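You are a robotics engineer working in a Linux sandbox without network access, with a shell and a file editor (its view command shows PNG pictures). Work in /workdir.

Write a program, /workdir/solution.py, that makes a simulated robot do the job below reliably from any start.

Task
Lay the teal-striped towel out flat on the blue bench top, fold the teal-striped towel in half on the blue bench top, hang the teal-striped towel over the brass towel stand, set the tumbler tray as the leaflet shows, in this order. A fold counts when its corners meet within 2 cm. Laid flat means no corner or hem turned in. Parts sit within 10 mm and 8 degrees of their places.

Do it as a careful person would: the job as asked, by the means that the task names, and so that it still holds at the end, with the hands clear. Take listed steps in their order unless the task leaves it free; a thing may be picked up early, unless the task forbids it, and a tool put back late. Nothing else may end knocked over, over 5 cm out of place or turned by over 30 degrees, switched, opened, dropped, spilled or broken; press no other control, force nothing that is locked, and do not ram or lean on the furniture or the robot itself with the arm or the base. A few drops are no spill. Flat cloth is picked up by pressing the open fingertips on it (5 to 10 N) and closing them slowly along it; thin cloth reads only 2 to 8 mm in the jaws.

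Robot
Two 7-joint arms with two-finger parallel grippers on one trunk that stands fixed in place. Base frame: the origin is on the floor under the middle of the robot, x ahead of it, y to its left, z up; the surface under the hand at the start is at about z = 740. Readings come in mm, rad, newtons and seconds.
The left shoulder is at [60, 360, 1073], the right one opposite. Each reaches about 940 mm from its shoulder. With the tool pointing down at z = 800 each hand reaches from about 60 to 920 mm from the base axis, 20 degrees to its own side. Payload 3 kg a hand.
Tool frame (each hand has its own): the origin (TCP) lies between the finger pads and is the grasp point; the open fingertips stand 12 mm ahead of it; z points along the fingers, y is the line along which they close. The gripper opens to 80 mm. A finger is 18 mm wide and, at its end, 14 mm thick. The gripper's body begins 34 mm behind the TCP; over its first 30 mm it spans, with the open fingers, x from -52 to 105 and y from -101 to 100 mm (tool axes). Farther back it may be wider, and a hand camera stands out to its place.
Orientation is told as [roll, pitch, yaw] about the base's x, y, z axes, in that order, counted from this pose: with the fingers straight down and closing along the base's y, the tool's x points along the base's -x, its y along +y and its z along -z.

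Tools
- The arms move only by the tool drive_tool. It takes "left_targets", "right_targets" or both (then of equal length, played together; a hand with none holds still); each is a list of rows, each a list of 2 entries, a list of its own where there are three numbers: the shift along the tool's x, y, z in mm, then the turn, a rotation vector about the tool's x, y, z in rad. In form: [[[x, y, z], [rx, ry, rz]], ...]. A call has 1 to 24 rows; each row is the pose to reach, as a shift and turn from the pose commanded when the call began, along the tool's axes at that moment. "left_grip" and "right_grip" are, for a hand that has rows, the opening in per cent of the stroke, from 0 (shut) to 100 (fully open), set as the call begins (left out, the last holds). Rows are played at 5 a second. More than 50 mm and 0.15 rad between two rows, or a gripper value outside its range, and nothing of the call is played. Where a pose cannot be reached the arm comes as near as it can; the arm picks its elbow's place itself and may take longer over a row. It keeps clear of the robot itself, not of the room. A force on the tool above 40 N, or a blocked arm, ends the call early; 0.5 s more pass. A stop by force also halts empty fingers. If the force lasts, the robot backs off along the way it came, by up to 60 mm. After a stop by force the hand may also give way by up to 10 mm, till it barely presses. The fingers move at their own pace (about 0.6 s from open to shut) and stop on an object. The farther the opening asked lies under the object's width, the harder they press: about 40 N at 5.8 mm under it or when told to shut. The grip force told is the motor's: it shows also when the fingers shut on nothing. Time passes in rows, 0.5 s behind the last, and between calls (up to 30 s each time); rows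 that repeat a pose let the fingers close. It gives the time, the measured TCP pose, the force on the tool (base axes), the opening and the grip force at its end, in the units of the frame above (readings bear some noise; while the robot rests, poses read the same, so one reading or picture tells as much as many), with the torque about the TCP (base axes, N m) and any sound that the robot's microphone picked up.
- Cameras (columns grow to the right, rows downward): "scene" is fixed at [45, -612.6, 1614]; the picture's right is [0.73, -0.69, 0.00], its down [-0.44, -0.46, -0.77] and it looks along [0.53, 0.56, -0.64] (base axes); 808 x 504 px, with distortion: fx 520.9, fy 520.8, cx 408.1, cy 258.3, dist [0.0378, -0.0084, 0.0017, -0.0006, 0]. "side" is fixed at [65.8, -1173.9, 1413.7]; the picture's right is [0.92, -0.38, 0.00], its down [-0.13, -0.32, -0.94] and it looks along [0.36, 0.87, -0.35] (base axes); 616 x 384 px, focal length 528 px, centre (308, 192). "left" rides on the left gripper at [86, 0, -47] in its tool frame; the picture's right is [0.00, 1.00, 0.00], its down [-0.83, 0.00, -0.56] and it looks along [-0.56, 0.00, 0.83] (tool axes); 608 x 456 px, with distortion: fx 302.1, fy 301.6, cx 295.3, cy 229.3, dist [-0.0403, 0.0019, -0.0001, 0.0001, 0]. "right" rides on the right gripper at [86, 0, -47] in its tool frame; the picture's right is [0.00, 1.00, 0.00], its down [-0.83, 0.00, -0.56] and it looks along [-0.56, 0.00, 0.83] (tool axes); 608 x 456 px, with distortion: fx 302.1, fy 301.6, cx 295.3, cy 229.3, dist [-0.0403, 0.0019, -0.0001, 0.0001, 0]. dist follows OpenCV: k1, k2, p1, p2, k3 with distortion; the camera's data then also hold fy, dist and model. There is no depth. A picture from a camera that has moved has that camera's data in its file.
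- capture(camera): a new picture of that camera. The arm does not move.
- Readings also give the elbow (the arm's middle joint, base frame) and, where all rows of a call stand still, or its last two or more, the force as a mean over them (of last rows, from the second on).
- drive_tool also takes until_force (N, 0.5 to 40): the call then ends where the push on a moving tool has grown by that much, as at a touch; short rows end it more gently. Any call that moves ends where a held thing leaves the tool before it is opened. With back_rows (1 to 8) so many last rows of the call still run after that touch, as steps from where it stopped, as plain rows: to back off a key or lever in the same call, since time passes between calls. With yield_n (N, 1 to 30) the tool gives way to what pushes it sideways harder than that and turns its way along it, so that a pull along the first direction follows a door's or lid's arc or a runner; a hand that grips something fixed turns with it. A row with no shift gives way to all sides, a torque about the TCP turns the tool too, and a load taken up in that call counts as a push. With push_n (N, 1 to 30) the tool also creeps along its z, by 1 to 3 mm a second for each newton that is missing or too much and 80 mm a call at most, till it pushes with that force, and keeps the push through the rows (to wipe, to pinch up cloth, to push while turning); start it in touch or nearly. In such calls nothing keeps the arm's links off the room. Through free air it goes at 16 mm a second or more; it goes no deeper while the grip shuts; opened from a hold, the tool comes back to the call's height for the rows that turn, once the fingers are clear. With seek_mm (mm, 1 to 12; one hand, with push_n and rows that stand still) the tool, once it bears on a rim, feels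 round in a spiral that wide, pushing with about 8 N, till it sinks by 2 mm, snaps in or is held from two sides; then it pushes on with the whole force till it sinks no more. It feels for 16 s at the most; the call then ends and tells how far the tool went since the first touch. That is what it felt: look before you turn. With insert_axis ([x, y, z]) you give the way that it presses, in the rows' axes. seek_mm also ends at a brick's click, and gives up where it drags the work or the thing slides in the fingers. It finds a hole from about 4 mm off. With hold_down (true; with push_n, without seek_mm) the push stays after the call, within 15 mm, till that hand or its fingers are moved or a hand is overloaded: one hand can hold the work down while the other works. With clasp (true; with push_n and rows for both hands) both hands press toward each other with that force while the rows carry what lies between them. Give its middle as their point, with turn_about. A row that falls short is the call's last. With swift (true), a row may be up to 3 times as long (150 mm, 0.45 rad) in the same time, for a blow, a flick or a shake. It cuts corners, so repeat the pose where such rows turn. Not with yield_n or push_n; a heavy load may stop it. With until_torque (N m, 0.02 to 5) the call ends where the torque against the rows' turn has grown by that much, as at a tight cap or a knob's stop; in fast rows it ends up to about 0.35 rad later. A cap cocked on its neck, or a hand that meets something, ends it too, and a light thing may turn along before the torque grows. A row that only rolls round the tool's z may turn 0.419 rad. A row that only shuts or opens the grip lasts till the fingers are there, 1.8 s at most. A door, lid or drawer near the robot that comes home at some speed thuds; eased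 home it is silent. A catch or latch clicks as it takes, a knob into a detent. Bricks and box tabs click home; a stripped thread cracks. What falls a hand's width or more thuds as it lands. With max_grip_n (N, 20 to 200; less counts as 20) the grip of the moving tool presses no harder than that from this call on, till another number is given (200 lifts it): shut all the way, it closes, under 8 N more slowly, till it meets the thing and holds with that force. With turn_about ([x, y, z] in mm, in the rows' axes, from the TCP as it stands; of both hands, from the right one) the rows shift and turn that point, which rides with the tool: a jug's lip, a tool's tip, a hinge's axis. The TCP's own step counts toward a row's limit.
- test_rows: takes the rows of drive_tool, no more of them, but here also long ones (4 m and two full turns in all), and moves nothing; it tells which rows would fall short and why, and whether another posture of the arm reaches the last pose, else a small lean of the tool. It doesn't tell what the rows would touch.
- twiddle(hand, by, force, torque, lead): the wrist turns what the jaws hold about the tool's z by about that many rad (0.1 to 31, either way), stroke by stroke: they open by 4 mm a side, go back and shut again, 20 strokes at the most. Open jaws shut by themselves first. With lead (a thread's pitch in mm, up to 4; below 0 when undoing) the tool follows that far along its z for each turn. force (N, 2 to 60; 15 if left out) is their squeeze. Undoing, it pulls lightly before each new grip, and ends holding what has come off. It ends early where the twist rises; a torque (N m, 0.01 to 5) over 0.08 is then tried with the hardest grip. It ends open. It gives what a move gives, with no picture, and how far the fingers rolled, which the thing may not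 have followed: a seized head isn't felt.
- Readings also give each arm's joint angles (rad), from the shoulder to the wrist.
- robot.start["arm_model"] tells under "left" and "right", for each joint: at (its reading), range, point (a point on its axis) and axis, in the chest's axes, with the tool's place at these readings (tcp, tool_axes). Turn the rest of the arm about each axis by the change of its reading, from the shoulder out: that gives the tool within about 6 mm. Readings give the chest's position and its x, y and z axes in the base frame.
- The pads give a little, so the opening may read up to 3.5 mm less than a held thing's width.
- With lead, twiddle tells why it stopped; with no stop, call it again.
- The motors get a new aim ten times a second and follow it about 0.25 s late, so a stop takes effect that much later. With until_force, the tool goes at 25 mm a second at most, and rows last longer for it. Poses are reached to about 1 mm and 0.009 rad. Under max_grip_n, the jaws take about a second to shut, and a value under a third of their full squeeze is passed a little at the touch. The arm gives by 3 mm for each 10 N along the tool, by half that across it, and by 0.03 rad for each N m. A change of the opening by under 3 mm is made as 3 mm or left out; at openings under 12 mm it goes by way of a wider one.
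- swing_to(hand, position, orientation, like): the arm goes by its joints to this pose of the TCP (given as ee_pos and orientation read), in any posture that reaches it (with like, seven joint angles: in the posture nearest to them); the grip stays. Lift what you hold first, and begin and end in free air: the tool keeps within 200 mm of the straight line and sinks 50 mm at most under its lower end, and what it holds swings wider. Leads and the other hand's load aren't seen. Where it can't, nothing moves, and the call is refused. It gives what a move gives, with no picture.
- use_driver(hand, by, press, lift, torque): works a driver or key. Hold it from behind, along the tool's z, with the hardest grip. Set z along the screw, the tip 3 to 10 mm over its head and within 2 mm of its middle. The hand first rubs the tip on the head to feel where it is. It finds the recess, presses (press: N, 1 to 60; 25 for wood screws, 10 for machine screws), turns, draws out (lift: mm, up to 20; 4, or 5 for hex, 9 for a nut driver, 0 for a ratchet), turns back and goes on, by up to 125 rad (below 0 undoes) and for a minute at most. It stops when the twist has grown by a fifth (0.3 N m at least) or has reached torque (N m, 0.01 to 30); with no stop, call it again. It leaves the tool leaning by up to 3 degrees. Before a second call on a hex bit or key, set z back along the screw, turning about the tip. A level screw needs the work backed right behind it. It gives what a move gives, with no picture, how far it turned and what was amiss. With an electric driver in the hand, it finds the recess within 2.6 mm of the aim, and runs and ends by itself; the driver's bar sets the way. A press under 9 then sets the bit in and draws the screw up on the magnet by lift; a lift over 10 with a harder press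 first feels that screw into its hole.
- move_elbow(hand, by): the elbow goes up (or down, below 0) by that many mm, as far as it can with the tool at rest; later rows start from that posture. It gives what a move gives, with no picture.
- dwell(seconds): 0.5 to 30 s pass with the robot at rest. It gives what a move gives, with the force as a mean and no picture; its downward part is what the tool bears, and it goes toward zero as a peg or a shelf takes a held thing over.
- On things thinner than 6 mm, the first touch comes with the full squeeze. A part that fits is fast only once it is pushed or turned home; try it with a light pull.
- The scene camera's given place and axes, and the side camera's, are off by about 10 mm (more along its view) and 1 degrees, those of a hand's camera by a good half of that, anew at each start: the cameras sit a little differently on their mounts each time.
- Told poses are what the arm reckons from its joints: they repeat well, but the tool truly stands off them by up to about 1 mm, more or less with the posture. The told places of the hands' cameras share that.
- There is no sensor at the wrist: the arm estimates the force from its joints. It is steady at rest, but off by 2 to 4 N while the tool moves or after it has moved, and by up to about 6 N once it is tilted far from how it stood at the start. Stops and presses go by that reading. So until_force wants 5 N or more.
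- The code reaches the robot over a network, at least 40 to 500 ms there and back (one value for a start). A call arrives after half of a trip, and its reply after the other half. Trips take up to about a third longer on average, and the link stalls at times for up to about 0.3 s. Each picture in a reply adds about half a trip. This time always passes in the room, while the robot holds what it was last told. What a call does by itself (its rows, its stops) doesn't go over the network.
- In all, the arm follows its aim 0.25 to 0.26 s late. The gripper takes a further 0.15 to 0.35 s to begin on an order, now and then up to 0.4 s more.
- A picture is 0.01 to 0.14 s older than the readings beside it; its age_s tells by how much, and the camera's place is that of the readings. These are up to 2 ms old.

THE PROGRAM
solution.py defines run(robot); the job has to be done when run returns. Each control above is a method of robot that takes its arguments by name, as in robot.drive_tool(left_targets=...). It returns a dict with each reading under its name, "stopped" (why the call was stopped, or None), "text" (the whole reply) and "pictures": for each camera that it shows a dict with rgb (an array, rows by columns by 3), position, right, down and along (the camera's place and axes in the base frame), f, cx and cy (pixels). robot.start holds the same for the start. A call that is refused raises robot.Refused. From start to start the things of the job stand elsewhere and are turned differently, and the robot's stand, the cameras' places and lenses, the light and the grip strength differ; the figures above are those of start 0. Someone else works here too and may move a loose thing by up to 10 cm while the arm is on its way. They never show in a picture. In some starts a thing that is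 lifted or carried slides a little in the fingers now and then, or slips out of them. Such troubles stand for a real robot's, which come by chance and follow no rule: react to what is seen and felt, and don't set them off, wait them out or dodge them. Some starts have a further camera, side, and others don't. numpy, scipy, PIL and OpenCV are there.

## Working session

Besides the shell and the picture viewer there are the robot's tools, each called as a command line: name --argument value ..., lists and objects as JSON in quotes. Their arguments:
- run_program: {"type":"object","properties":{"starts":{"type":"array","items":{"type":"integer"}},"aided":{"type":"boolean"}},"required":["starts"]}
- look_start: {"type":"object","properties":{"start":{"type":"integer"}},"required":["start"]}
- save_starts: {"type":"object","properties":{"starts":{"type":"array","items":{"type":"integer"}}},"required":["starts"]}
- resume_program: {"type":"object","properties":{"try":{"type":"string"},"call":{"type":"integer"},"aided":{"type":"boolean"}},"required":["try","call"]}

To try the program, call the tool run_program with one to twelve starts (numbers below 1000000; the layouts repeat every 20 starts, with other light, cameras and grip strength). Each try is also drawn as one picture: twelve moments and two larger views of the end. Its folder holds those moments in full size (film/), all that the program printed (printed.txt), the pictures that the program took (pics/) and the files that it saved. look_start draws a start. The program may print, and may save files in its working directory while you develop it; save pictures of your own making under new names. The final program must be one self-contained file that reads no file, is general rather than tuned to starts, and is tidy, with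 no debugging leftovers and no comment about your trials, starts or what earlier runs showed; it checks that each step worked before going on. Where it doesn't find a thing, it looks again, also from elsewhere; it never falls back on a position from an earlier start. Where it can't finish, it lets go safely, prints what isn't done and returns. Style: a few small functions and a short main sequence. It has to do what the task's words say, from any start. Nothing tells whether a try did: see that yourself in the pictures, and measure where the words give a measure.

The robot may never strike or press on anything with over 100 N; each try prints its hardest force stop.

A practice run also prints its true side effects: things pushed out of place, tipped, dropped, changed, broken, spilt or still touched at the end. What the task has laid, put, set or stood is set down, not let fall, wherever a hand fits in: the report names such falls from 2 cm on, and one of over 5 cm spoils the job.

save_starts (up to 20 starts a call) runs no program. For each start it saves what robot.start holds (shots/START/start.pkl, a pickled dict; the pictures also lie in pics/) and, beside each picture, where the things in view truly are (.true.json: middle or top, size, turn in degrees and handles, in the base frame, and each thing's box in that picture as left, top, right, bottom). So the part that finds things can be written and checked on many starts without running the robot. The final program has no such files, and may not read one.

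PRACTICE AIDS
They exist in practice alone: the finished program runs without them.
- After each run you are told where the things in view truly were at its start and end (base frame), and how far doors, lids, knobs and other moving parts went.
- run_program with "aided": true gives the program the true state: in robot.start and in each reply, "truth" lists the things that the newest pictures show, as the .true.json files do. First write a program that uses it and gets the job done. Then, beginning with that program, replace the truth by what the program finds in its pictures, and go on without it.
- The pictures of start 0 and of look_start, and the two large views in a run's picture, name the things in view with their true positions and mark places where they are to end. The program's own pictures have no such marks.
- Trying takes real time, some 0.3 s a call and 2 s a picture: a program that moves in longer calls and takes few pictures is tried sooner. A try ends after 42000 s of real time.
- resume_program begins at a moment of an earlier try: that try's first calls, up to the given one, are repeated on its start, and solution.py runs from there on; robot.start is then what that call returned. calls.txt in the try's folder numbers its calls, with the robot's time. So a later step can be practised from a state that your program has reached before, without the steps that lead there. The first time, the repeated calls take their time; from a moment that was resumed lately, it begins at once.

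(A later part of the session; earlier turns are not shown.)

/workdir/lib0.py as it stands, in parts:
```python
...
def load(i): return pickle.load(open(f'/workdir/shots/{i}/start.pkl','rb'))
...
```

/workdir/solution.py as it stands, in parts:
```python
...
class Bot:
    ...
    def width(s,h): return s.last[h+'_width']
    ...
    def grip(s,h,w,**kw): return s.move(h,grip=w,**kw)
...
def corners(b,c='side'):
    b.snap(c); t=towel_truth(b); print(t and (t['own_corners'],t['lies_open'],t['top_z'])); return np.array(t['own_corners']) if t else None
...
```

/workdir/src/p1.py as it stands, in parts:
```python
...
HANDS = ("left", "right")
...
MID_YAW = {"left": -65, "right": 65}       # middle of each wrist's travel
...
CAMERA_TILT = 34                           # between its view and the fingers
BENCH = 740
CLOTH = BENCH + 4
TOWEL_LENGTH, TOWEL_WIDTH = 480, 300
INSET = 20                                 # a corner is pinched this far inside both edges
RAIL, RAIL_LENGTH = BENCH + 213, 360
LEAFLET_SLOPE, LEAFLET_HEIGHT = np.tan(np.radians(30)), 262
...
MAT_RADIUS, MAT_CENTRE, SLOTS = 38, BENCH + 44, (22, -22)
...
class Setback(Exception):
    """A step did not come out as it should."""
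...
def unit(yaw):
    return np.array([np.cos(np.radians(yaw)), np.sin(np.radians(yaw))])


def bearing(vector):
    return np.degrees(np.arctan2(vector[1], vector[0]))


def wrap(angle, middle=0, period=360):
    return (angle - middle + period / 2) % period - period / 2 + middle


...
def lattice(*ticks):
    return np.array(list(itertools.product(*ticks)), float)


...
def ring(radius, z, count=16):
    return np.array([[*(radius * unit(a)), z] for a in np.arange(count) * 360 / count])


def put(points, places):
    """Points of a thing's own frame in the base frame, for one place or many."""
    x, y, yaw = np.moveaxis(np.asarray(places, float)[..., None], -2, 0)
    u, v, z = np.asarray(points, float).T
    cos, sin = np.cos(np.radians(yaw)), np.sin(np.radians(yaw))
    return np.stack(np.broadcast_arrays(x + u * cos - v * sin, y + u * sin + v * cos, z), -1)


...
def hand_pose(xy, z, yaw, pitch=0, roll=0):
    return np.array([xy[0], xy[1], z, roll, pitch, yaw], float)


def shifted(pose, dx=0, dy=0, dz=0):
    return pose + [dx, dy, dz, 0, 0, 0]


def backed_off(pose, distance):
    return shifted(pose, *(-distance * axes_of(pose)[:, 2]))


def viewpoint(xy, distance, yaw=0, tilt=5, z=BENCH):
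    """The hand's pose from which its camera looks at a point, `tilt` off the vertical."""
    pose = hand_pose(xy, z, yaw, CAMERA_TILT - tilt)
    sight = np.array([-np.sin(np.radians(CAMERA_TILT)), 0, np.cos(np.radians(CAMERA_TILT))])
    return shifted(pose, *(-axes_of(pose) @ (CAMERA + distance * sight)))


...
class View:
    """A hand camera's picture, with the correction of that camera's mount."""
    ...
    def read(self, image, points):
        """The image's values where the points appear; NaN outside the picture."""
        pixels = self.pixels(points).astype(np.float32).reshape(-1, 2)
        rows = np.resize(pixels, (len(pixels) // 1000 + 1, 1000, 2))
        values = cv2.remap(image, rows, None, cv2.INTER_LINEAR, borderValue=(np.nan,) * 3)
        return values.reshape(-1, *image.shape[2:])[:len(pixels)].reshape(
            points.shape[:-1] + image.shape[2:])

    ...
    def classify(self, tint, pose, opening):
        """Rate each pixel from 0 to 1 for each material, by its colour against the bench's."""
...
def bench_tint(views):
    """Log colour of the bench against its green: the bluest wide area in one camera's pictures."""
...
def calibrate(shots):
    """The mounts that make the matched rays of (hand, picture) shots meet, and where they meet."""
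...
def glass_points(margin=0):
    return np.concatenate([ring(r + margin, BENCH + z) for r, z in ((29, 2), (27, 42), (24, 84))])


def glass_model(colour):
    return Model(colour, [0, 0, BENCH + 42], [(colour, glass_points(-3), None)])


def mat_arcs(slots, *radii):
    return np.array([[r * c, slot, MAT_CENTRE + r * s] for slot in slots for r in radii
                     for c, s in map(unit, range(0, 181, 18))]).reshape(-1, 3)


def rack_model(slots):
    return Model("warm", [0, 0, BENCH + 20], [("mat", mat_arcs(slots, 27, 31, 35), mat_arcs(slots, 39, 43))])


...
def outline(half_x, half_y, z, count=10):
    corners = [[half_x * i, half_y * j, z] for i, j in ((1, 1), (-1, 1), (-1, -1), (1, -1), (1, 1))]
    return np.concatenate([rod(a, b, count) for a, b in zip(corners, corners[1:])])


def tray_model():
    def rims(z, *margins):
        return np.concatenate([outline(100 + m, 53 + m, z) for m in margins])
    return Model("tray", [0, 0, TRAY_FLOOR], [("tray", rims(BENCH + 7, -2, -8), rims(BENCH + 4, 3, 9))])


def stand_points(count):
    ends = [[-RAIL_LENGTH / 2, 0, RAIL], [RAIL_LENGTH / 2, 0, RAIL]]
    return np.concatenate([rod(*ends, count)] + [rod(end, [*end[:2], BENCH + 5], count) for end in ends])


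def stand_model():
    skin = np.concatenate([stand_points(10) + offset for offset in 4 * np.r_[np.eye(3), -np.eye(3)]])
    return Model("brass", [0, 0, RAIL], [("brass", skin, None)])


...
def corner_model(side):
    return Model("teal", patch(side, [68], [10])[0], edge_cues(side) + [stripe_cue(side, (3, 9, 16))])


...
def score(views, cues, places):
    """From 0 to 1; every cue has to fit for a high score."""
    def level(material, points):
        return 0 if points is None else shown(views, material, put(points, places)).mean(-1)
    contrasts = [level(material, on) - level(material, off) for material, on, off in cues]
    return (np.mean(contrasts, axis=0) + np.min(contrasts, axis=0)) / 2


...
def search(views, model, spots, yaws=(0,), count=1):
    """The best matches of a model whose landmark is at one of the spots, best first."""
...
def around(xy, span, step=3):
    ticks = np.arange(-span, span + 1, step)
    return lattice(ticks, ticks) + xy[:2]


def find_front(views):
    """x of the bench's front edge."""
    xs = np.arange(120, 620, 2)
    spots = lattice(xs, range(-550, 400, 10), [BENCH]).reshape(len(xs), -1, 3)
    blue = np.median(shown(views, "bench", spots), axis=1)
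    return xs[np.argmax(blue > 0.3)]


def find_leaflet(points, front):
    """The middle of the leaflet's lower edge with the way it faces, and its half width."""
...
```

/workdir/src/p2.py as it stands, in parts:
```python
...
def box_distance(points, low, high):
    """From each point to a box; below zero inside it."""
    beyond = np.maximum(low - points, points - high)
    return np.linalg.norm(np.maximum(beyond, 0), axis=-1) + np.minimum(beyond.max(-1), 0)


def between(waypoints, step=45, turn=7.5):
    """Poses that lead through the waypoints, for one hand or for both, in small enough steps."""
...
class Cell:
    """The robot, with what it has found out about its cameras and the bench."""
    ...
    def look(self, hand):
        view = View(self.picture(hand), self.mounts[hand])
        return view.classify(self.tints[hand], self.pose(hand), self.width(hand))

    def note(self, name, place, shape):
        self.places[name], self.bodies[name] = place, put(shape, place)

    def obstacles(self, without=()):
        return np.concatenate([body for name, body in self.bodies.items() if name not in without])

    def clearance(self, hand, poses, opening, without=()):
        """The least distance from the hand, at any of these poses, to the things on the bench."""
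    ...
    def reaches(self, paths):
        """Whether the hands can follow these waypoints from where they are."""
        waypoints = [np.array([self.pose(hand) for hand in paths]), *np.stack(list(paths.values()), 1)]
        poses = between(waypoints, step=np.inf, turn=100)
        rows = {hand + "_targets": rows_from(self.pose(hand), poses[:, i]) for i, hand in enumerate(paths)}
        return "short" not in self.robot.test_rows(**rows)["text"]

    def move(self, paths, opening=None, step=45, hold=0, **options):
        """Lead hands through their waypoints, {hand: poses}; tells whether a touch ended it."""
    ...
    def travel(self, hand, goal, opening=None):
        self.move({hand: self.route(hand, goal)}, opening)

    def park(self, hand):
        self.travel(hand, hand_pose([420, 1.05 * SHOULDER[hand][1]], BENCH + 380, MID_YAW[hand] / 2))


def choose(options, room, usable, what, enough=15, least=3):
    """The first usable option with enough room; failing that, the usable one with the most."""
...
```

```bash
cd /workdir; cat > src/p3.py <<'E'


# ------------------------------------------------------------------ the survey

def stand_shape():
    feet = [ring(26, BENCH + 5) + [x, 0, 0] for x in (-RAIL_LENGTH / 2, RAIL_LENGTH / 2)]
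    return np.concatenate([stand_points(24) + offset for offset in 9 * np.r_[np.eye(3), -np.eye(3)]] + feet)


def leaflet_shape(half_width):
    across, up = lattice(np.linspace(-half_width, half_width, 30), np.linspace(0, LEAFLET_HEIGHT, 18)).T
    return np.column_stack([up * LEAFLET_SLOPE, across, BENCH + up])


def rack_shape(slots):
    return np.concatenate([outline(40, 36, BENCH + 40), mat_arcs(slots, MAT_RADIUS)])


Thing = namedtuple("Thing", "model yaws shape")
THINGS = {"stand": Thing(stand_model(), range(-15, 16, 3), stand_shape()),
          "tray": Thing(tray_model(), range(0, 180, 10), outline(100, 53, BENCH + 9, 20)),
          "rack": Thing(rack_model(SLOTS), range(-90, 90, 10), rack_shape(SLOTS)),
          "green": Thing(glass_model("green"), (0,), glass_points()),
          "brown": Thing(glass_model("brown"), (0,), glass_points())}

SURVEY = [{"left": [viewpoint([520, 150], 560)], "right": [viewpoint([570, -300], 560)]},
          {"left": [viewpoint([600, 330], 520, 35, 25)], "right": [viewpoint([600, -380], 500, -35, 25)]},
          {"left": [viewpoint([620, 40], 480, -60, 32)], "right": [viewpoint([620, -200], 480, 60, 32)]}]


def bench_spots(cell):
    """Spots of the bench that are not behind the leaflet."""
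    spots = lattice(np.arange(cell.front, cell.front + 520, 4), np.arange(-720, 620, 4))
    leaflet = cell.places["leaflet"]
    depth, across = ((spots - leaflet[:2]) @ unit(leaflet[2] + turn) for turn in (0, 90))
    return spots[(depth < 0) | (abs(across) > 220)]


def survey(cell):
    """Look over the bench, calibrate the hand cameras on it and find every thing but the towel."""
    shots = []
    for paths in [None] + SURVEY:
        if paths:
            cell.move(paths, 80, hold=1)
        shots += [(hand, cell.picture(hand), cell.pose(hand)) for hand in HANDS]
    cell.mounts, points = calibrate([shot[:2] for shot in shots])
    cell.tints = {hand: bench_tint([View(picture) for _, picture, _ in shots[i::2]])
                  for i, hand in enumerate(HANDS)}
    views = [View(picture, cell.mounts[hand]).classify(cell.tints[hand], pose, 80)
             for hand, picture, pose in shots]
    cell.front = find_front(views[2:4])
    leaflet, half_width = find_leaflet(points, cell.front)
    cell.note("leaflet", leaflet, leaflet_shape(half_width))
    for name, thing in THINGS.items():
        match = search(views, thing.model, bench_spots(cell), thing.yaws)[0]
        if match.score < 0.3:
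            raise Setback("the %s was not found" % name)
        cell.note(name, match.place, thing.shape)
E
cat > tmp/plan.py <<'E'
import pickle,time
exec(open('/workdir/src/p1.py').read()+open('/workdir/src/p2.py').read()+open('/workdir/src/p3.py').read())
np.set_printoptions(precision=0,suppress=True,linewidth=200)
L=pickle.load(open('/workdir/tmp/layouts.pkl','rb'))
class R: start={}
def mk(s):
    c=Cell(R); d=L[s]; c.front=d['front']; c.note('leaflet',d['leaf'][0],leaflet_shape(d['leaf'][1]))
    for n,t in THINGS.items(): c.note(n,d[n],t.shape)
    return c
LS=[20,21,22,83]+list(range(24,40))
E
cat > tmp/plan1.py <<'E'
exec(open('/workdir/tmp/plan.py').read())
def both(place,u,z,gap,left=(0,0),right=(0,0)):
    l,r=put([[u,gap/2,z],[u,-gap/2,z]],place)
    return np.array([[*l,*left,place[2]-90],[*r,*right,place[2]+90]])
def floor_room(cell,places,half,without=()):
    pts=cell.obstacles(without); pts=pts[pts[:,2]<BENCH+45]
    d=pts[None,:,:2]-places[:,None,:2]; c,s=unit(places[:,2])[:,:,None]
    loc=np.stack([d[...,0]*c+d[...,1]*s,-d[...,0]*s+d[...,1]*c],-1)
    edge=put(outline(*half,0,2),places)[...,0].min(1)-cell.front
    return np.minimum(box_distance(loc,-np.array(half),np.array(half)).min(1),edge)
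LAY=[(305,1030),(255,1002),(130,885),(20,785),(-5,768)]
for s in LS:
    c=mk(s); ys=c.places['stand'][1]
    P=lattice(c.front+np.arange(165,270,10),ys-np.arange(220,420,10),range(-15,16,5))
    room=floor_room(c,P,(150,240)); room2=floor_room(c,P,(150,240),('tray',)); out=[]
    for pitch in (0,20,35,45):
      o=[]
      for rm in (room,room2):
        for i in np.argsort(-(np.minimum(rm,20)-abs(P[:,2])*.2-(P[:,0]-c.front)*.01+(P[:,1]-ys)*.01)):
            path=between([both(P[i],u-110,z,438,(0,pitch)) for u,z in LAY],30)
            if c.clearance('left',path[:,0],10)>=10: break
        o.append('%3d'%rm[i])
        if rm is room: o.append('%s r%2d'%(P[i]-[c.front+150,ys-240,0],c.clearance('right',path[:,1],50)))
      out.append(' '.join(o))
    print('%2d'%(s%20),'best %3d'%room.max(),' | '.join(out))
E
time python3 tmp/plan1.py
```

```text
 0 best  16 -48 [ 105. -120.   10.] r-11 -15 | -28 [ 85. -80. -15.] r14   8 | -20 [105. -70.  -5.] r 6  24 |  -2 [ 85. -50.  -5.] r18  25
 1 best   8 -33 [ 115. -120.   15.] r-1   0 | -28 [115. -90.  15.] r 7  15 | -28 [115. -80.  15.] r 7  25 | -25 [105. -50.  15.] r 7  25
 2 best  41   7 [  55. -110.   -5.] r20  25 |  20 [ 95. -90.   0.] r31  25 |  25 [ 25. -70.   0.] r48  25 |  25 [ 25. -60.   0.] r49  25
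 3 best  48  15 [  15. -110.    0.] r39  15 |  17 [ 25. -90.   0.] r49  17 |  25 [ 25. -70.   0.] r49  25 |  25 [ 25. -60.   0.] r49  25
 4 best  64  25 [  25. -110.    0.] r49  25 |  25 [ 25. -90.   0.] r49  25 |  25 [ 25. -80.   0.] r49  25 |  25 [ 25. -60.   0.] r49  25
 5 best  13 -39 [  95. -120.   10.] r-20 -26 | -23 [ 65. -90. -10.] r 6  -3 |  -5 [ 65. -70.  -5.] r 9  16 |  13 [ 45. -50.  -5.] r25  22
 6 best  27 -40 [  15. -120.    5.] r-5 -40 |   4 [ 85. -90. -15.] r 5   4 |  17 [ 65. -70. -10.] r19  17 |  21 [ 25. -60.   0.] r22  21
 7 best  44  10 [  15. -110.    0.] r49  10 |  25 [ 25. -90.   0.] r49  25 |  25 [ 25. -70.   0.] r50  25 |  25 [ 25. -60.   0.] r53  25
 8 best  45   5 [  45. -120.   10.] r40   5 |  22 [ 25. -90.   0.] r59  22 |  25 [ 25. -70.   0.] r60  25 |  25 [ 25. -50.   0.] r60  25
 9 best  13 -24 [  15. -110.  -10.] r56 -24 | -21 [ 45. -80. -15.] r60 -21 | -15 [ 25. -70. -10.] r60 -15 |  -4 [ 35. -50.  10.] r43  -4
10 best  52   9 [  55. -120.   10.] r25   9 |  25 [ 25. -90.   0.] r60  25 |  25 [ 25. -70.   0.] r60  25 |  25 [ 25. -60.   0.] r60  25
11 best  27 -33 [  25. -100.  -15.] r47 -33 | -12 [ 45. -90.  15.] r-4 -12 |   4 [ 45. -70.  10.] r15   4 |  18 [ 45. -50.   5.] r35  18
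12 best  15 -16 [  15. -110.    0.] r35 -16 |   3 [ 15. -90.   0.] r37   3 |  15 [ 15. -70.   0.] r45  15 |  15 [ 15. -60.   0.] r49  15
13 best  39 -15 [  15. -110.    0.] r24 -15 |   4 [ 15. -90.   0.] r40   4 |  24 [ 25. -70.   0.] r45  24 |  25 [ 25. -60.   0.] r49  25
14 best  45  17 [  25. -110.    0.] r43  22 |  25 [ 25. -90.   0.] r49  25 |  25 [ 25. -70.   0.] r49  25 |  25 [ 25. -60.   0.] r49  25
15 best  30 -25 [ 105. -120.    5.] r 7  25 |  -6 [115. -80. -15.] r10  25 |   1 [105. -70. -15.] r20  25 |  17 [ 95. -50. -15.] r38  25
16 best  34  -5 [  35. -110.  -10.] r60  -5 |   3 [ 45. -90.  10.] r47   3 |  16 [ 45. -70.   5.] r52  16 |  26 [ 55. -50.   0.] r60  26
17 best  27 -53 [ 115. -110.  -15.] r 7  25 | -26 [115. -80. -15.] r 7  25 | -17 [115. -70. -15.] r 7  25 |   0 [115. -50. -15.] r14  25
18 best  45  -7 [  15. -110.    0.] r 8  -7 |  12 [ 15. -90.   0.] r25  17 |  25 [ 25. -70.   0.] r45  25 |  25 [ 25. -50.   0.] r49  25
19 best  41  -9 [  15. -110.    0.] r49  -9 |  10 [ 15. -90.   0.] r49  10 |  25 [ 25. -70.   0.] r52  25 |  25 [ 25. -60.   0.] r57  25
real	2m27.802s
user	2m27.274s
sys	0m0.533s
```

```bash
cd /workdir; python3 - <<'E'
s=open('src/p1.py').read()
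s=s.replace('''def find_front(views):''','''def locate(views, model, guess, span, turn=0):
    """The best match within `span` and `turn` of a guessed place."""
    landmark = put([model.landmark], guess)[0]
    return search(views, model, around(landmark, span), guess[2] + np.linspace(-turn, turn, turn // 4 + 1))[0]


def find_front(views):''')
open('src/p1.py','w').write(s)
E
cat >> src/p3.py <<'E'


def recheck(cell, view):
    """Follow up loose things that a view shows to have been moved."""
    for name in ("tray", "rack", "green", "brown"):
        thing, place = THINGS[name], cell.places[name]
        if score([view], thing.model.cues, place) < 0.3:
            match = search([view], thing.model, around(place, 120, 4), thing.yaws)[0]
            if match.score > 0.55:
                cell.note(name, match.place, thing.shape)


def overview(cell, xy, distance=470, yaw=0):
    """The left camera's view of a spot from above."""
    cell.travel("left", viewpoint(xy, distance, yaw), 80)
    view = cell.look("left")
    recheck(cell, view)
    return view
E
cat > src/p4.py <<'E'


# ------------------------------------------------------------ handling cloth

def both(place, along, z, gap, left=(0, 0), right=(0, 0)):
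    """Poses of both hands, `gap` apart across a place's x, cameras outward, with (roll, pitch)."""
    spots = put([[along, gap / 2, z], [along, -gap / 2, z]], place)
    return np.array([[*spots[0], *left, place[2] - 90], [*spots[1], *right, place[2] + 90]])


def split(waypoints):
    return dict(zip(HANDS, np.swapaxes(waypoints, 0, 1)))


def held_gap(cell):
    return np.linalg.norm(cell.pose("left")[:3] - cell.pose("right")[:3])


def carry(cell, waypoints, step=30, **options):
    """Move both hands, which must still hold the towel afterwards."""
    touched = cell.move(split(waypoints), step=step, **options)
    if min(map(cell.width, HANDS)) < 1:
        raise Setback("the towel slipped out of the fingers")
    return touched


def touching(hand, place, turn=0, pitch=0):
    """The hand's pose with its fingertips on cloth that lies at a place."""
    height = CLOTH + 9 * abs(np.sin(np.radians(pitch)))
    return backed_off(hand_pose(place, height, wrap(place[2] + turn, MID_YAW[hand]), pitch), 12)


def approach(pose):
    return [backed_off(pose, 100), backed_off(pose, 5)]


def press(cell, hand, pose, opening):
    cell.move({hand: [backed_off(pose, 45), backed_off(pose, 5)]}, opening)
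    cell.grip(hand, opening, push_n=7)


def pinch(cell, hand, model, place, turn=0, pitch=0, opening=36):
    """Pinch the cloth at a place, after a close look at it."""
    for _ in range(3):
        cell.travel(hand, backed_off(touching(hand, place, turn, pitch), 100), opening)
        place, fit = locate([cell.look(hand)], model, place, 30, 24)
        if fit < 0.4:
            raise Setback("the towel is not where it was seen")
        press(cell, hand, touching(hand, place, turn, pitch), opening)
        cell.grip(hand, 0, hold=3, push_n=7, max_grip_n=200)
        if cell.width(hand) > 1.5:
            return
        cell.move({hand: [backed_off(cell.pose(hand), 40)]})
    raise Setback("the fingers did not catch the towel")


def pinch_pitch(cell, hand, place, pitches=(0, 10, 20, 30)):
    def path(pitch):
        return approach(touching(hand, place, 0, pitch))
    return choose(pitches, lambda pitch: cell.clearance(hand, between(path(pitch), 25), 36, ["tray"]),
                  lambda pitch: cell.reaches({hand: path(pitch)}), "pinch the towel")


def slide(cell, spot, shift):
    """Slide the towel along the bench under the left hand's open fingertips."""
    def path(option):
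        start = touching("left", [*spot, 0], *option)
        end = shifted(start, *shift)
        return [*approach(start), end, backed_off(end, 100)]

    option = choose(list(itertools.product((-90, 0, -45), (0, 20))),
                    lambda option: cell.clearance("left", between(path(option), 25), 70, ["tray"]),
                    lambda option: cell.reaches({"left": path(option)}), "slide the towel")
    cell.travel("left", path(option)[0], 70)
    press(cell, "left", touching("left", [*spot, 0], *option), 70)
    cell.move({"left": [shifted(cell.pose("left"), *shift)]}, step=12, push_n=7)
    cell.move({"left": [backed_off(cell.pose("left"), 100)]})


def release(cell, poses, outward, opening=44):
    """Let go of two corners so that they fall outward, and rise."""
    away = poses + [*(outward * opening / 2), 0, 0, 0, 0]
    cell.move(split(np.linspace(poses, away, 5)), opening)
    cell.move({hand: [backed_off(pose, 90)] for hand, pose in zip(HANDS, away)})


# ------------------------------------------------------------ laying it flat

# The towel's own frame has x across it and y along it. Its corners by their signs:
CORNERS = NEAR_LEFT, NEAR_RIGHT, FAR_LEFT, FAR_RIGHT = (-1, 1), (-1, -1), (1, 1), (1, -1)
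HALF_TOWEL = np.array([TOWEL_WIDTH, TOWEL_LENGTH]) / 2
# The hands' way (x in the towel's frame, z) as they lay it down toward the robot.
LAY = [(195, 1030), (145, 1002), (20, 885), (-75, 800), (-103, 772)]


def model_of(corner):
    return corner_model(-corner[0] * corner[1])


def corner_place(place, corner):
    spot = put([[*((HALF_TOWEL - INSET) * corner), 0]], place)[0]
    return np.array([*spot[:2], place[2] - 90 * corner[1]])


def bench_room(cell, places, half, without=()):
    """How far a rectangle at each place keeps from the things on the bench and from its edge."""
    points = cell.obstacles(without)
    offsets = points[None, points[:, 2] < BENCH + 45, :2] - places[:, None, :2]
    local = np.stack([(offsets * unit(places[:, 2] + turn).T[:, None]).sum(-1) for turn in (0, 90)], -1)
    to_edge = put(outline(*half, 0, 2), places)[..., 0].min(1) - cell.front
    return np.minimum(box_distance(local, -half, half).min(1), to_edge)


def lay_path(cell, place, gap):
    """The left hand leans away from the stand as far as it must to pass the rail."""
    to_rail = cell.places["stand"][1] - corner_place(place, NEAR_LEFT)[1]
    lean = np.interp(to_rail, [75, 92, 112, 132], [45, 35, 20, 0])
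    return [both(place, along, z, gap, left=(0, lean)) for along, z in LAY]


def plan_flat(cell):
    """The place for the flat towel, between the stand and the other things."""
    beside = cell.places["stand"][1] - TOWEL_LENGTH / 2
    places = lattice(cell.front + np.arange(170, 275, 10), beside - np.arange(40, 150, 5), range(-15, 16, 5))
    merit = (np.minimum(bench_room(cell, places, HALF_TOWEL), 25)
             + np.minimum(bench_room(cell, places, HALF_TOWEL, ["tray"]), 15)
             - 0.3 * abs(places[:, 2]) - 0.05 * places[:, 0] - 0.05 * abs(places[:, 1] - beside + 90))

    def room(place):
        paths = split(between(lay_path(cell, place, 440), 30))
        return min(cell.clearance(hand, paths[hand], 20, ["tray"]) for hand in HANDS)
    return choose(places[np.argsort(-merit)][:400], room,
                  lambda place: cell.reaches(split(lay_path(cell, place, 440))), "lay the towel out", enough=10)


def take_corners(cell):
    """Pinch the two corners of the long edge that lies toward the robot."""
    cell.park("right")
    middle = np.array([cell.front + 180, cell.places["stand"][1] - 330])
    view = overview(cell, middle)
    left, right = (locate([view], model_of(corner), np.array([*middle, -90 * corner[1]]), 260, 56)
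                   for corner in (NEAR_LEFT, NEAR_RIGHT))
    if left.score < 0.4:
        raise Setback("no corner of the towel shows")
    flat = plan_flat(cell)
    pinch(cell, "left", model_of(NEAR_LEFT), left.place, pitch=pinch_pitch(cell, "left", left.place))
    aside = hand_pose([left.place[0], cell.places["stand"][1] - 150], BENCH + 90, -90)
    cell.move({"left": [shifted(cell.pose("left"), dz=30), aside]}, step=25)
    guess = right.place if right.score > 0.5 else np.array([*(left.place[:2] + 200 * unit(left.place[2])), 80])
    cell.travel("right", viewpoint(guess, 300, 75, CAMERA_TILT - 10), 80)
    right = locate([cell.look("right")], model_of(NEAR_RIGHT), guess, 120, 56)
    if right.score < 0.4:
        raise Setback("the towel's second corner does not show")
    pinch(cell, "right", model_of(NEAR_RIGHT), right.place, pitch=pinch_pitch(cell, "right", right.place))
    return flat


def find_flat(cell, guess):
    """The places of the four corners and of the whole towel, which must lie flat."""
    view = overview(cell, guess)
    matches = {corner: locate([view], model_of(corner), corner_place(guess, corner), 70, 24) for corner in CORNERS}
    spots = np.array([match.place[:2] for match in matches.values()])
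    place = np.array([*spots.mean(0), bearing(np.array(CORNERS)[:, 1] @ spots) - 90])
    errors = np.linalg.norm(spots - [corner_place(place, corner)[:2] for corner in CORNERS], axis=1)
    print("flat", [round(m.score, 2) for m in matches.values()], errors.round(), place.round())
    if min(match.score for match in matches.values()) < 0.4 or errors.max() > 25:
        raise Setback("the towel does not lie flat")
    return place


def lay_flat(cell):
    place = take_corners(cell)
    middle = (cell.pose("left") + cell.pose("right"))[:2] / 2
    carry(cell, [both([*middle, place[2]], 0, BENCH + 200, min(held_gap(cell), 360)),
                 both(place, 100, BENCH + 380, 390)])
    taut = carry(cell, [both(place, 100, BENCH + 380, 442)], step=5, until_force=10)
    path = lay_path(cell, place, held_gap(cell) - 10 * taut - 4)
    carry(cell, path[:1], hold=2)
    carry(cell, path[1:], step=20)
    release(cell, path[-1], -unit(place[2]))
    cell.park("right")
    place = find_flat(cell, place)
    shifts = lattice(range(-60, 61, 10), range(0, 101, 10), [0])
    room = bench_room(cell, place + shifts, HALF_TOWEL)
    shift = shifts[np.argmax(np.minimum(room, 10) - 0.05 * np.linalg.norm(shifts, axis=1))]
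    if bench_room(cell, place[None], HALF_TOWEL)[0] < min(0, room.max() - 5):
        slide(cell, put([[0, 100, 0]], place)[0, :2], shift[:2])
        place = find_flat(cell, place + shift)
    return place
E
cat > src/p5.py <<'E'


# ---------------------------------------------------------------- folding it

HEM_GAP = TOWEL_WIDTH - 2 * INSET
# The hands' way (x from the lower hem, z) as they lay the towel away from the robot and fold it back.
FOLD = [(-45, 1235), (5, 1205), (60, 1168), (275, 980), (215, 930), (115, 860)]


def give_way(pose):
    """The right hand, holding its corner, leans out of the left arm's way."""
    return np.array([*pose[:2], BENCH + 55, 25, 0, pose[5]])


def hem_paths(near, far, pitch):
    """Both hands' waypoints to pinch the right hem: first the near corner, then the far one."""
    right, left = touching("right", near, -90), touching("left", far, 90, pitch)
    waiting = hand_pose(far[:2] + [-60, 260], BENCH + 330, -150)
    return {"left": [waiting] * 3 + approach(left), "right": approach(right) + [give_way(right)] * 3}


def plan_hem(cell, near, far):
    """How far the towel must slide for both hands to get at its right hem, and the left one's pitch."""
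    def paths(option):
        return hem_paths(near + [*option[:2], 0], far + [*option[:2], 0], option[2])

    def room(option):
        return min(cell.clearance(hand, between(path[-2:] if hand == "left" else path, 50), 36, ["tray"])
                   for hand, path in paths(option).items())
    options = lattice(np.arange(0, max(-120, cell.front + 25 - near[0]), -20), range(0, 201, 20), (10, 20, 0, 30))
    options = options[np.argsort(np.linalg.norm(options[:, :2], axis=1), kind="stable")]
    return choose(options, room, lambda option: cell.reaches(paths(option)), "take the hem")


def take_hem(cell, place):
    guesses = [corner_place(place, corner) for corner in (NEAR_RIGHT, FAR_RIGHT)]
    for _ in range(3):
        view = cell.look("left")
        near, far = (locate([view], model_of(corner), guess, 60, 24)
                     for corner, guess in zip((NEAR_RIGHT, FAR_RIGHT), guesses))
        if min(near.score, far.score) < 0.4:
            raise Setback("the hem's corners do not show")
        *shift, pitch = plan_hem(cell, near.place, far.place)
        print("hem", near, far, shift, pitch)
        if not any(shift):
            break
        middle = (near.place + far.place) / 2
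        shift = np.array(shift) * (1 + 10 / np.hypot(*shift))
        slide(cell, middle[:2] + 130 * unit(middle[2]), shift)
        guesses = [match.place + [*shift, 0] for match in (near, far)]
        overview(cell, middle[:2] + shift + [0, 60], 400)
    else:
        raise Setback("the towel did not slide")
    cell.travel("left", hem_paths(near.place, far.place, pitch)["left"][0])
    pinch(cell, "right", model_of(NEAR_RIGHT), near.place, -90)
    cell.move({"right": [give_way(cell.pose("right"))]})
    pinch(cell, "left", model_of(FAR_RIGHT), far.place, 90, pitch)


def turn_path(start, place):
    """Lift the towel by its hem and turn it until the hem faces the robot."""
    origin = np.array([*start[:, :2].mean(0), bearing(start[0] - start[1]) - 90])
    end = np.array([*put([[FOLD[0][0], 0, 0]], place)[0, :2], place[2]])
    return [both(origin + (end - origin) * [moved, moved, turned], 0, z, HEM_GAP - 12,
                 left=(0, start[0, 4] * (1 - turned)), right=(start[1, 3] * (1 - turned), 0))
            for moved, turned, z in ((0.1, 0, 860), (0.45, 0.25, 1020), (0.8, 0.6, 1170), (1, 1, FOLD[0][1]))]


def fold_path(place):
    return [both(place, along, z, HEM_GAP - 6) for along, z in FOLD]


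def plan_fold(cell, start):
    """The place for the middle of the lower hem."""
    def path(place):
        return turn_path(start, place) + fold_path(place) + [both(place, 40, BENCH + 30, HEM_GAP)]

    def room(place):
        paths = split(between(path(place)[4:] + [both(place, 240, BENCH + 20, HEM_GAP)], 50))
        return min(cell.clearance(hand, paths[hand], 44, ["tray"]) for hand in HANDS)
    places = lattice(cell.front + np.arange(25, 126, 20), cell.places["stand"][1] - np.array([275, 295, 315]), [0])
    return choose(places, room, lambda place: cell.reaches(split(path(place))), "fold the towel")


def hem_corners(views, guess, span):
    """The pinch points of a hem's left and right corner, each from its own view."""
    matches = [locate([view], corner_model(-side), np.array([*put([[INSET, side * HEM_GAP / 2, 0]], guess)[0, :2], guess[2]]),
                      span, 16) for view, side in zip(views, (1, -1))]
    print("hem corners", matches)
    if min(match.score for match in matches) < 0.4:
        raise Setback("a corner of the hem is turned in")
    return np.array([match.place[:2] for match in matches])


def hem_place(corners):
    yaw = bearing(corners[0] - corners[1]) - 90
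    return np.array([*(corners.mean(0) - INSET * unit(yaw)), yaw])


def fold(cell, place):
    """Fold the towel hem to hem; gives the place of the hems' middle."""
    take_hem(cell, place)
    start = np.array([cell.pose(hand) for hand in HANDS])
    place = plan_fold(cell, start)
    print("fold at", place)
    carry(cell, turn_path(start, place), hold=4)
    carry(cell, fold_path(place), step=20)
    lower = hem_corners([cell.look(hand) for hand in HANDS], place, 60)
    place = hem_place(lower)
    path = [both(place, along, z, HEM_GAP - 4) for along, z in ((65, 800), (40, 774))]
    carry(cell, path, step=15)
    release(cell, path[-1], -unit(place[2]))
    cell.park("right")
    view = overview(cell, put([[100, 0, 0]], place)[0], 380)
    upper = hem_corners([view, view], place, 40)
    print("fold error", (upper - lower).round())
    if np.linalg.norm(upper - lower, axis=1).max() > 16:
        raise Setback("the corners of the fold do not meet")
    return place
E
cat > src/dev.py <<'E'


# ---- dev
import time, pickle, traceback
np.set_printoptions(precision=1, suppress=True, linewidth=200)
SNAP = {}
def say(cell, *a):
    print('[%5.1f]' % cell.state['time_s'], *a)
def truth(cell, rep):
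    for t in rep.get('truth') or []:
        if 'own_corners' in t: say(cell, 'TRUTH', t['own_corners'], t['lies_open'], t['top_z'])
def snap(cell, *cams):
    for c in cams:
        if c == 'side' and 'side' not in cell.cams: c = 'scene'
        truth(cell, cell.robot.capture(camera=c))
def traced(name, before=(), after=(), show=True):
    f = globals()[name]
    def g(cell, *a, **k):
        snap(cell, *before); t = time.process_time()
        r = f(cell, *a, **k)
        if show: say(cell, name, *[x for x in a if isinstance(x, str)], '' if r is None or isinstance(r, View) else r, 'L', cell.pose('left'), cell.width('left'), 'R', cell.pose('right'), cell.width('right'), 'cpu %.1f' % (time.process_time() - t))
        snap(cell, *[a[0] if c == 'hand' else c for c in after])
        return r
    globals()[name] = g
_locate = locate
def locate(views, model, guess, span, turn=0):
    m = _locate(views, model, guess, span, turn); print('    locate', model.material, np.array(guess), '->', m.place, '%.2f' % m.score); return m
def dump(cell, tag, **extra):
    pickle.dump(dict(mounts=cell.mounts, tints=cell.tints, places=cell.places, bodies=cell.bodies, front=cell.front, **extra), open(tag + '.pkl', 'wb'))
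    say(cell, 'CHECKPOINT', tag)
def make_cell(robot):
    cell = Cell(robot); cell.cams = list(robot.start.get('pictures', {}))
    return cell
E
cat > make.sh <<'E'
#!/bin/bash
# make.sh [dev tail files...]
cd /workdir; cat src/p[1-9].py "$@" > solution.py; python3 -m pyflakes solution.py 2>/dev/null; python3 -c "import ast;ast.parse(open('solution.py').read())"; wc -l solution.py
E
chmod +x make.sh
cat > src/t.py <<'E'
traced('survey'); traced('pinch', after=['hand']); traced('plan_flat'); traced('slide'); traced('carry', after=['side']); traced('release', before=HANDS); traced('plan_hem'); traced('plan_fold'); traced('overview')
def run(robot):
    cell = make_cell(robot)
    try:
        survey(cell); dump(cell, 'survey')
        place = lay_flat(cell); dump(cell, 'flat', place=place)
        place = fold(cell, place); dump(cell, 'fold', place=place)
    except Setback as e:
        say(cell, 'SETBACK', e); traceback.print_exc(limit=-3); snap(cell, 'side', 'left', 'right')
E
./make.sh src/dev.py src/t.py
cat > tmp/plan.py <<'E'
import pickle,time,glob
exec(''.join(open(f).read() for f in sorted(glob.glob('/workdir/src/p[1-9].py'))))
np.set_printoptions(precision=0,suppress=True,linewidth=200)
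L=pickle.load(open('/workdir/tmp/layouts.pkl','rb'))
class R: start={}
def mk(s):
    c=Cell(R); d=L[s]; c.front=d['front']; c.note('leaflet',d['leaf'][0],leaflet_shape(d['leaf'][1]))
    for n,t in THINGS.items(): c.note(n,d[n],t.shape)
    c.reaches=lambda p:True
    return c
LS=[20,21,22,83]+list(range(24,40))
E
cat > tmp/plan1.py <<'E'
exec(open('/workdir/tmp/plan.py').read())
for s in LS:
    c=mk(s); ys=c.places['stand'][1]; t=time.time()
    p=plan_flat(c); t1=time.time()
    near,far=corner_place(p,NEAR_RIGHT),corner_place(p,FAR_RIGHT)
    try: o=plan_hem(c,near,far)
    except Setback as e: o=e
    t2=time.time()
    try: f=plan_fold(c,np.array([touching('left',far,90),touching('right',near,-90)]))-[c.front,ys,0]
    except Setback as e: f=e
    print('%2d'%(s%20),p-[c.front+150,ys-240,0],'room',bench_room(c,p[None],HALF_TOWEL),'lean %d'%lay_path(c,p,440)[0][0,4],'hem',o,'fold',f,'%.1f %.1f %.1f'%(t1-t,t2-t1,time.time()-t2))
E
python3 tmp/plan1.py
```

```text
929 solution.py
 0 [ 20. -55.   0.] room [-11.] lean 45 hem [ 0. 60. 10.] fold [  25. -275.    0.] 0.6 0.0 0.0
 1 [100. -55. -15.] room [-44.] lean 45 hem [ 0. 20. 30.] fold [  25. -275.    0.] 0.7 0.0 0.0
 2 [ 30. -80.   0.] room [27.] lean 29 hem [ 0.  0. 10.] fold [  25. -275.    0.] 0.1 0.0 0.0
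 3 [ 30. -75.   0.] room [28.] lean 32 hem [ 0. 20. 20.] fold [  25. -275.    0.] 0.1 0.0 0.0
 4 [ 30. -90.   0.] room [30.] lean 21 hem [ 0. 20. 10.] fold [  25. -275.    0.] 0.1 0.0 0.0
 5 [ 40. -55.  -5.] room [8.] lean 45 hem [ 0. 80. 10.] fold [  25. -295.    0.] 0.2 0.0 0.2
 6 [ 30. -55.   0.] room [24.] lean 45 hem [ 0. 40. 20.] fold [  25. -315.    0.] 0.1 0.0 0.0
 7 [ 30. -85.   0.] room [28.] lean 25 hem [-20.  40.  30.] fold [  25. -275.    0.] 0.1 0.0 0.0
 8 [ 30. -85.   0.] room [28.] lean 25 hem [ 0. 60. 10.] fold [  25. -275.    0.] 0.1 0.0 0.0Traceback (most recent call last):
  File "/workdir/tmp/plan1.py", line 6, in <module>
    try: o=plan_hem(c,near,far)
           ~~~~~~~~^^^^^^^^^^^^
  File "<string>", line 799, in plan_hem
IndexError: too many indices for array: array is 1-dimensional, but 2 were indexed
```

```bash
cd /workdir; python3 - <<'E'
s=open('src/p5.py').read()
s=s.replace('''    options = lattice(np.arange(0, max(-120, cell.front + 25 - near[0]), -20), range(0, 201, 20), (10, 20, 0, 30))
''','''    spare = max(int(near[0] - cell.front - 25), 0)
    options = lattice(range(0, -spare - 1, -20), range(0, 201, 20), (10, 20, 0, 30))
''')
open('src/p5.py','w').write(s)
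E
python3 tmp/plan1.py | tail -11; ./make.sh src/dev.py src/t.py
```

```text
 9 [ 30. -60. -10.] room [-16.] lean 45 hem [ 0. 80. 30.] fold [  25. -275.    0.] 1.1 0.0 0.3
10 [ 30. -90.   0.] room [25.] lean 21 hem [ 0. 60. 10.] fold [  25. -315.    0.] 0.1 0.1 0.0
11 [ 20. -55.   0.] room [6.] lean 45 hem [ 0. 80. 10.] fold [  25. -275.    0.] 0.9 0.0 0.0
12 [ 20. -80.   0.] room [12.] lean 29 hem [  0. 100.  30.] fold [  25. -315.    0.] 0.1 0.1 0.3
13 [ 30. -65.   0.] room [30.] lean 39 hem [ 0. 60.  0.] fold [  25. -275.    0.] 0.1 0.1 0.0
14 [ 30. -90.   0.] room [30.] lean 21 hem [ 0. 40. 30.] fold [  25. -275.    0.] 0.1 0.0 0.0
15 [100. -55. -15.] room [14.] lean 45 hem [ 0. 20. 10.] fold [  25. -275.    0.] 0.4 0.0 0.0
16 [ 30. -55.   0.] room [23.] lean 45 hem [ 0. 60. 10.] fold [  25. -275.    0.] 0.2 0.1 0.0
17 [100. -55. -15.] room [-7.] lean 45 hem [ 0. 40. 20.] fold [  25. -275.    0.] 0.4 0.0 0.0
18 [ 30. -75.   0.] room [28.] lean 32 hem [ 0. 60.  0.] fold [  25. -275.    0.] 0.1 0.1 0.0
19 [ 30. -75.   0.] room [26.] lean 32 hem [ 0. 60.  0.] fold [  25. -295.    0.] 0.1 0.1 0.0
930 solution.py
```

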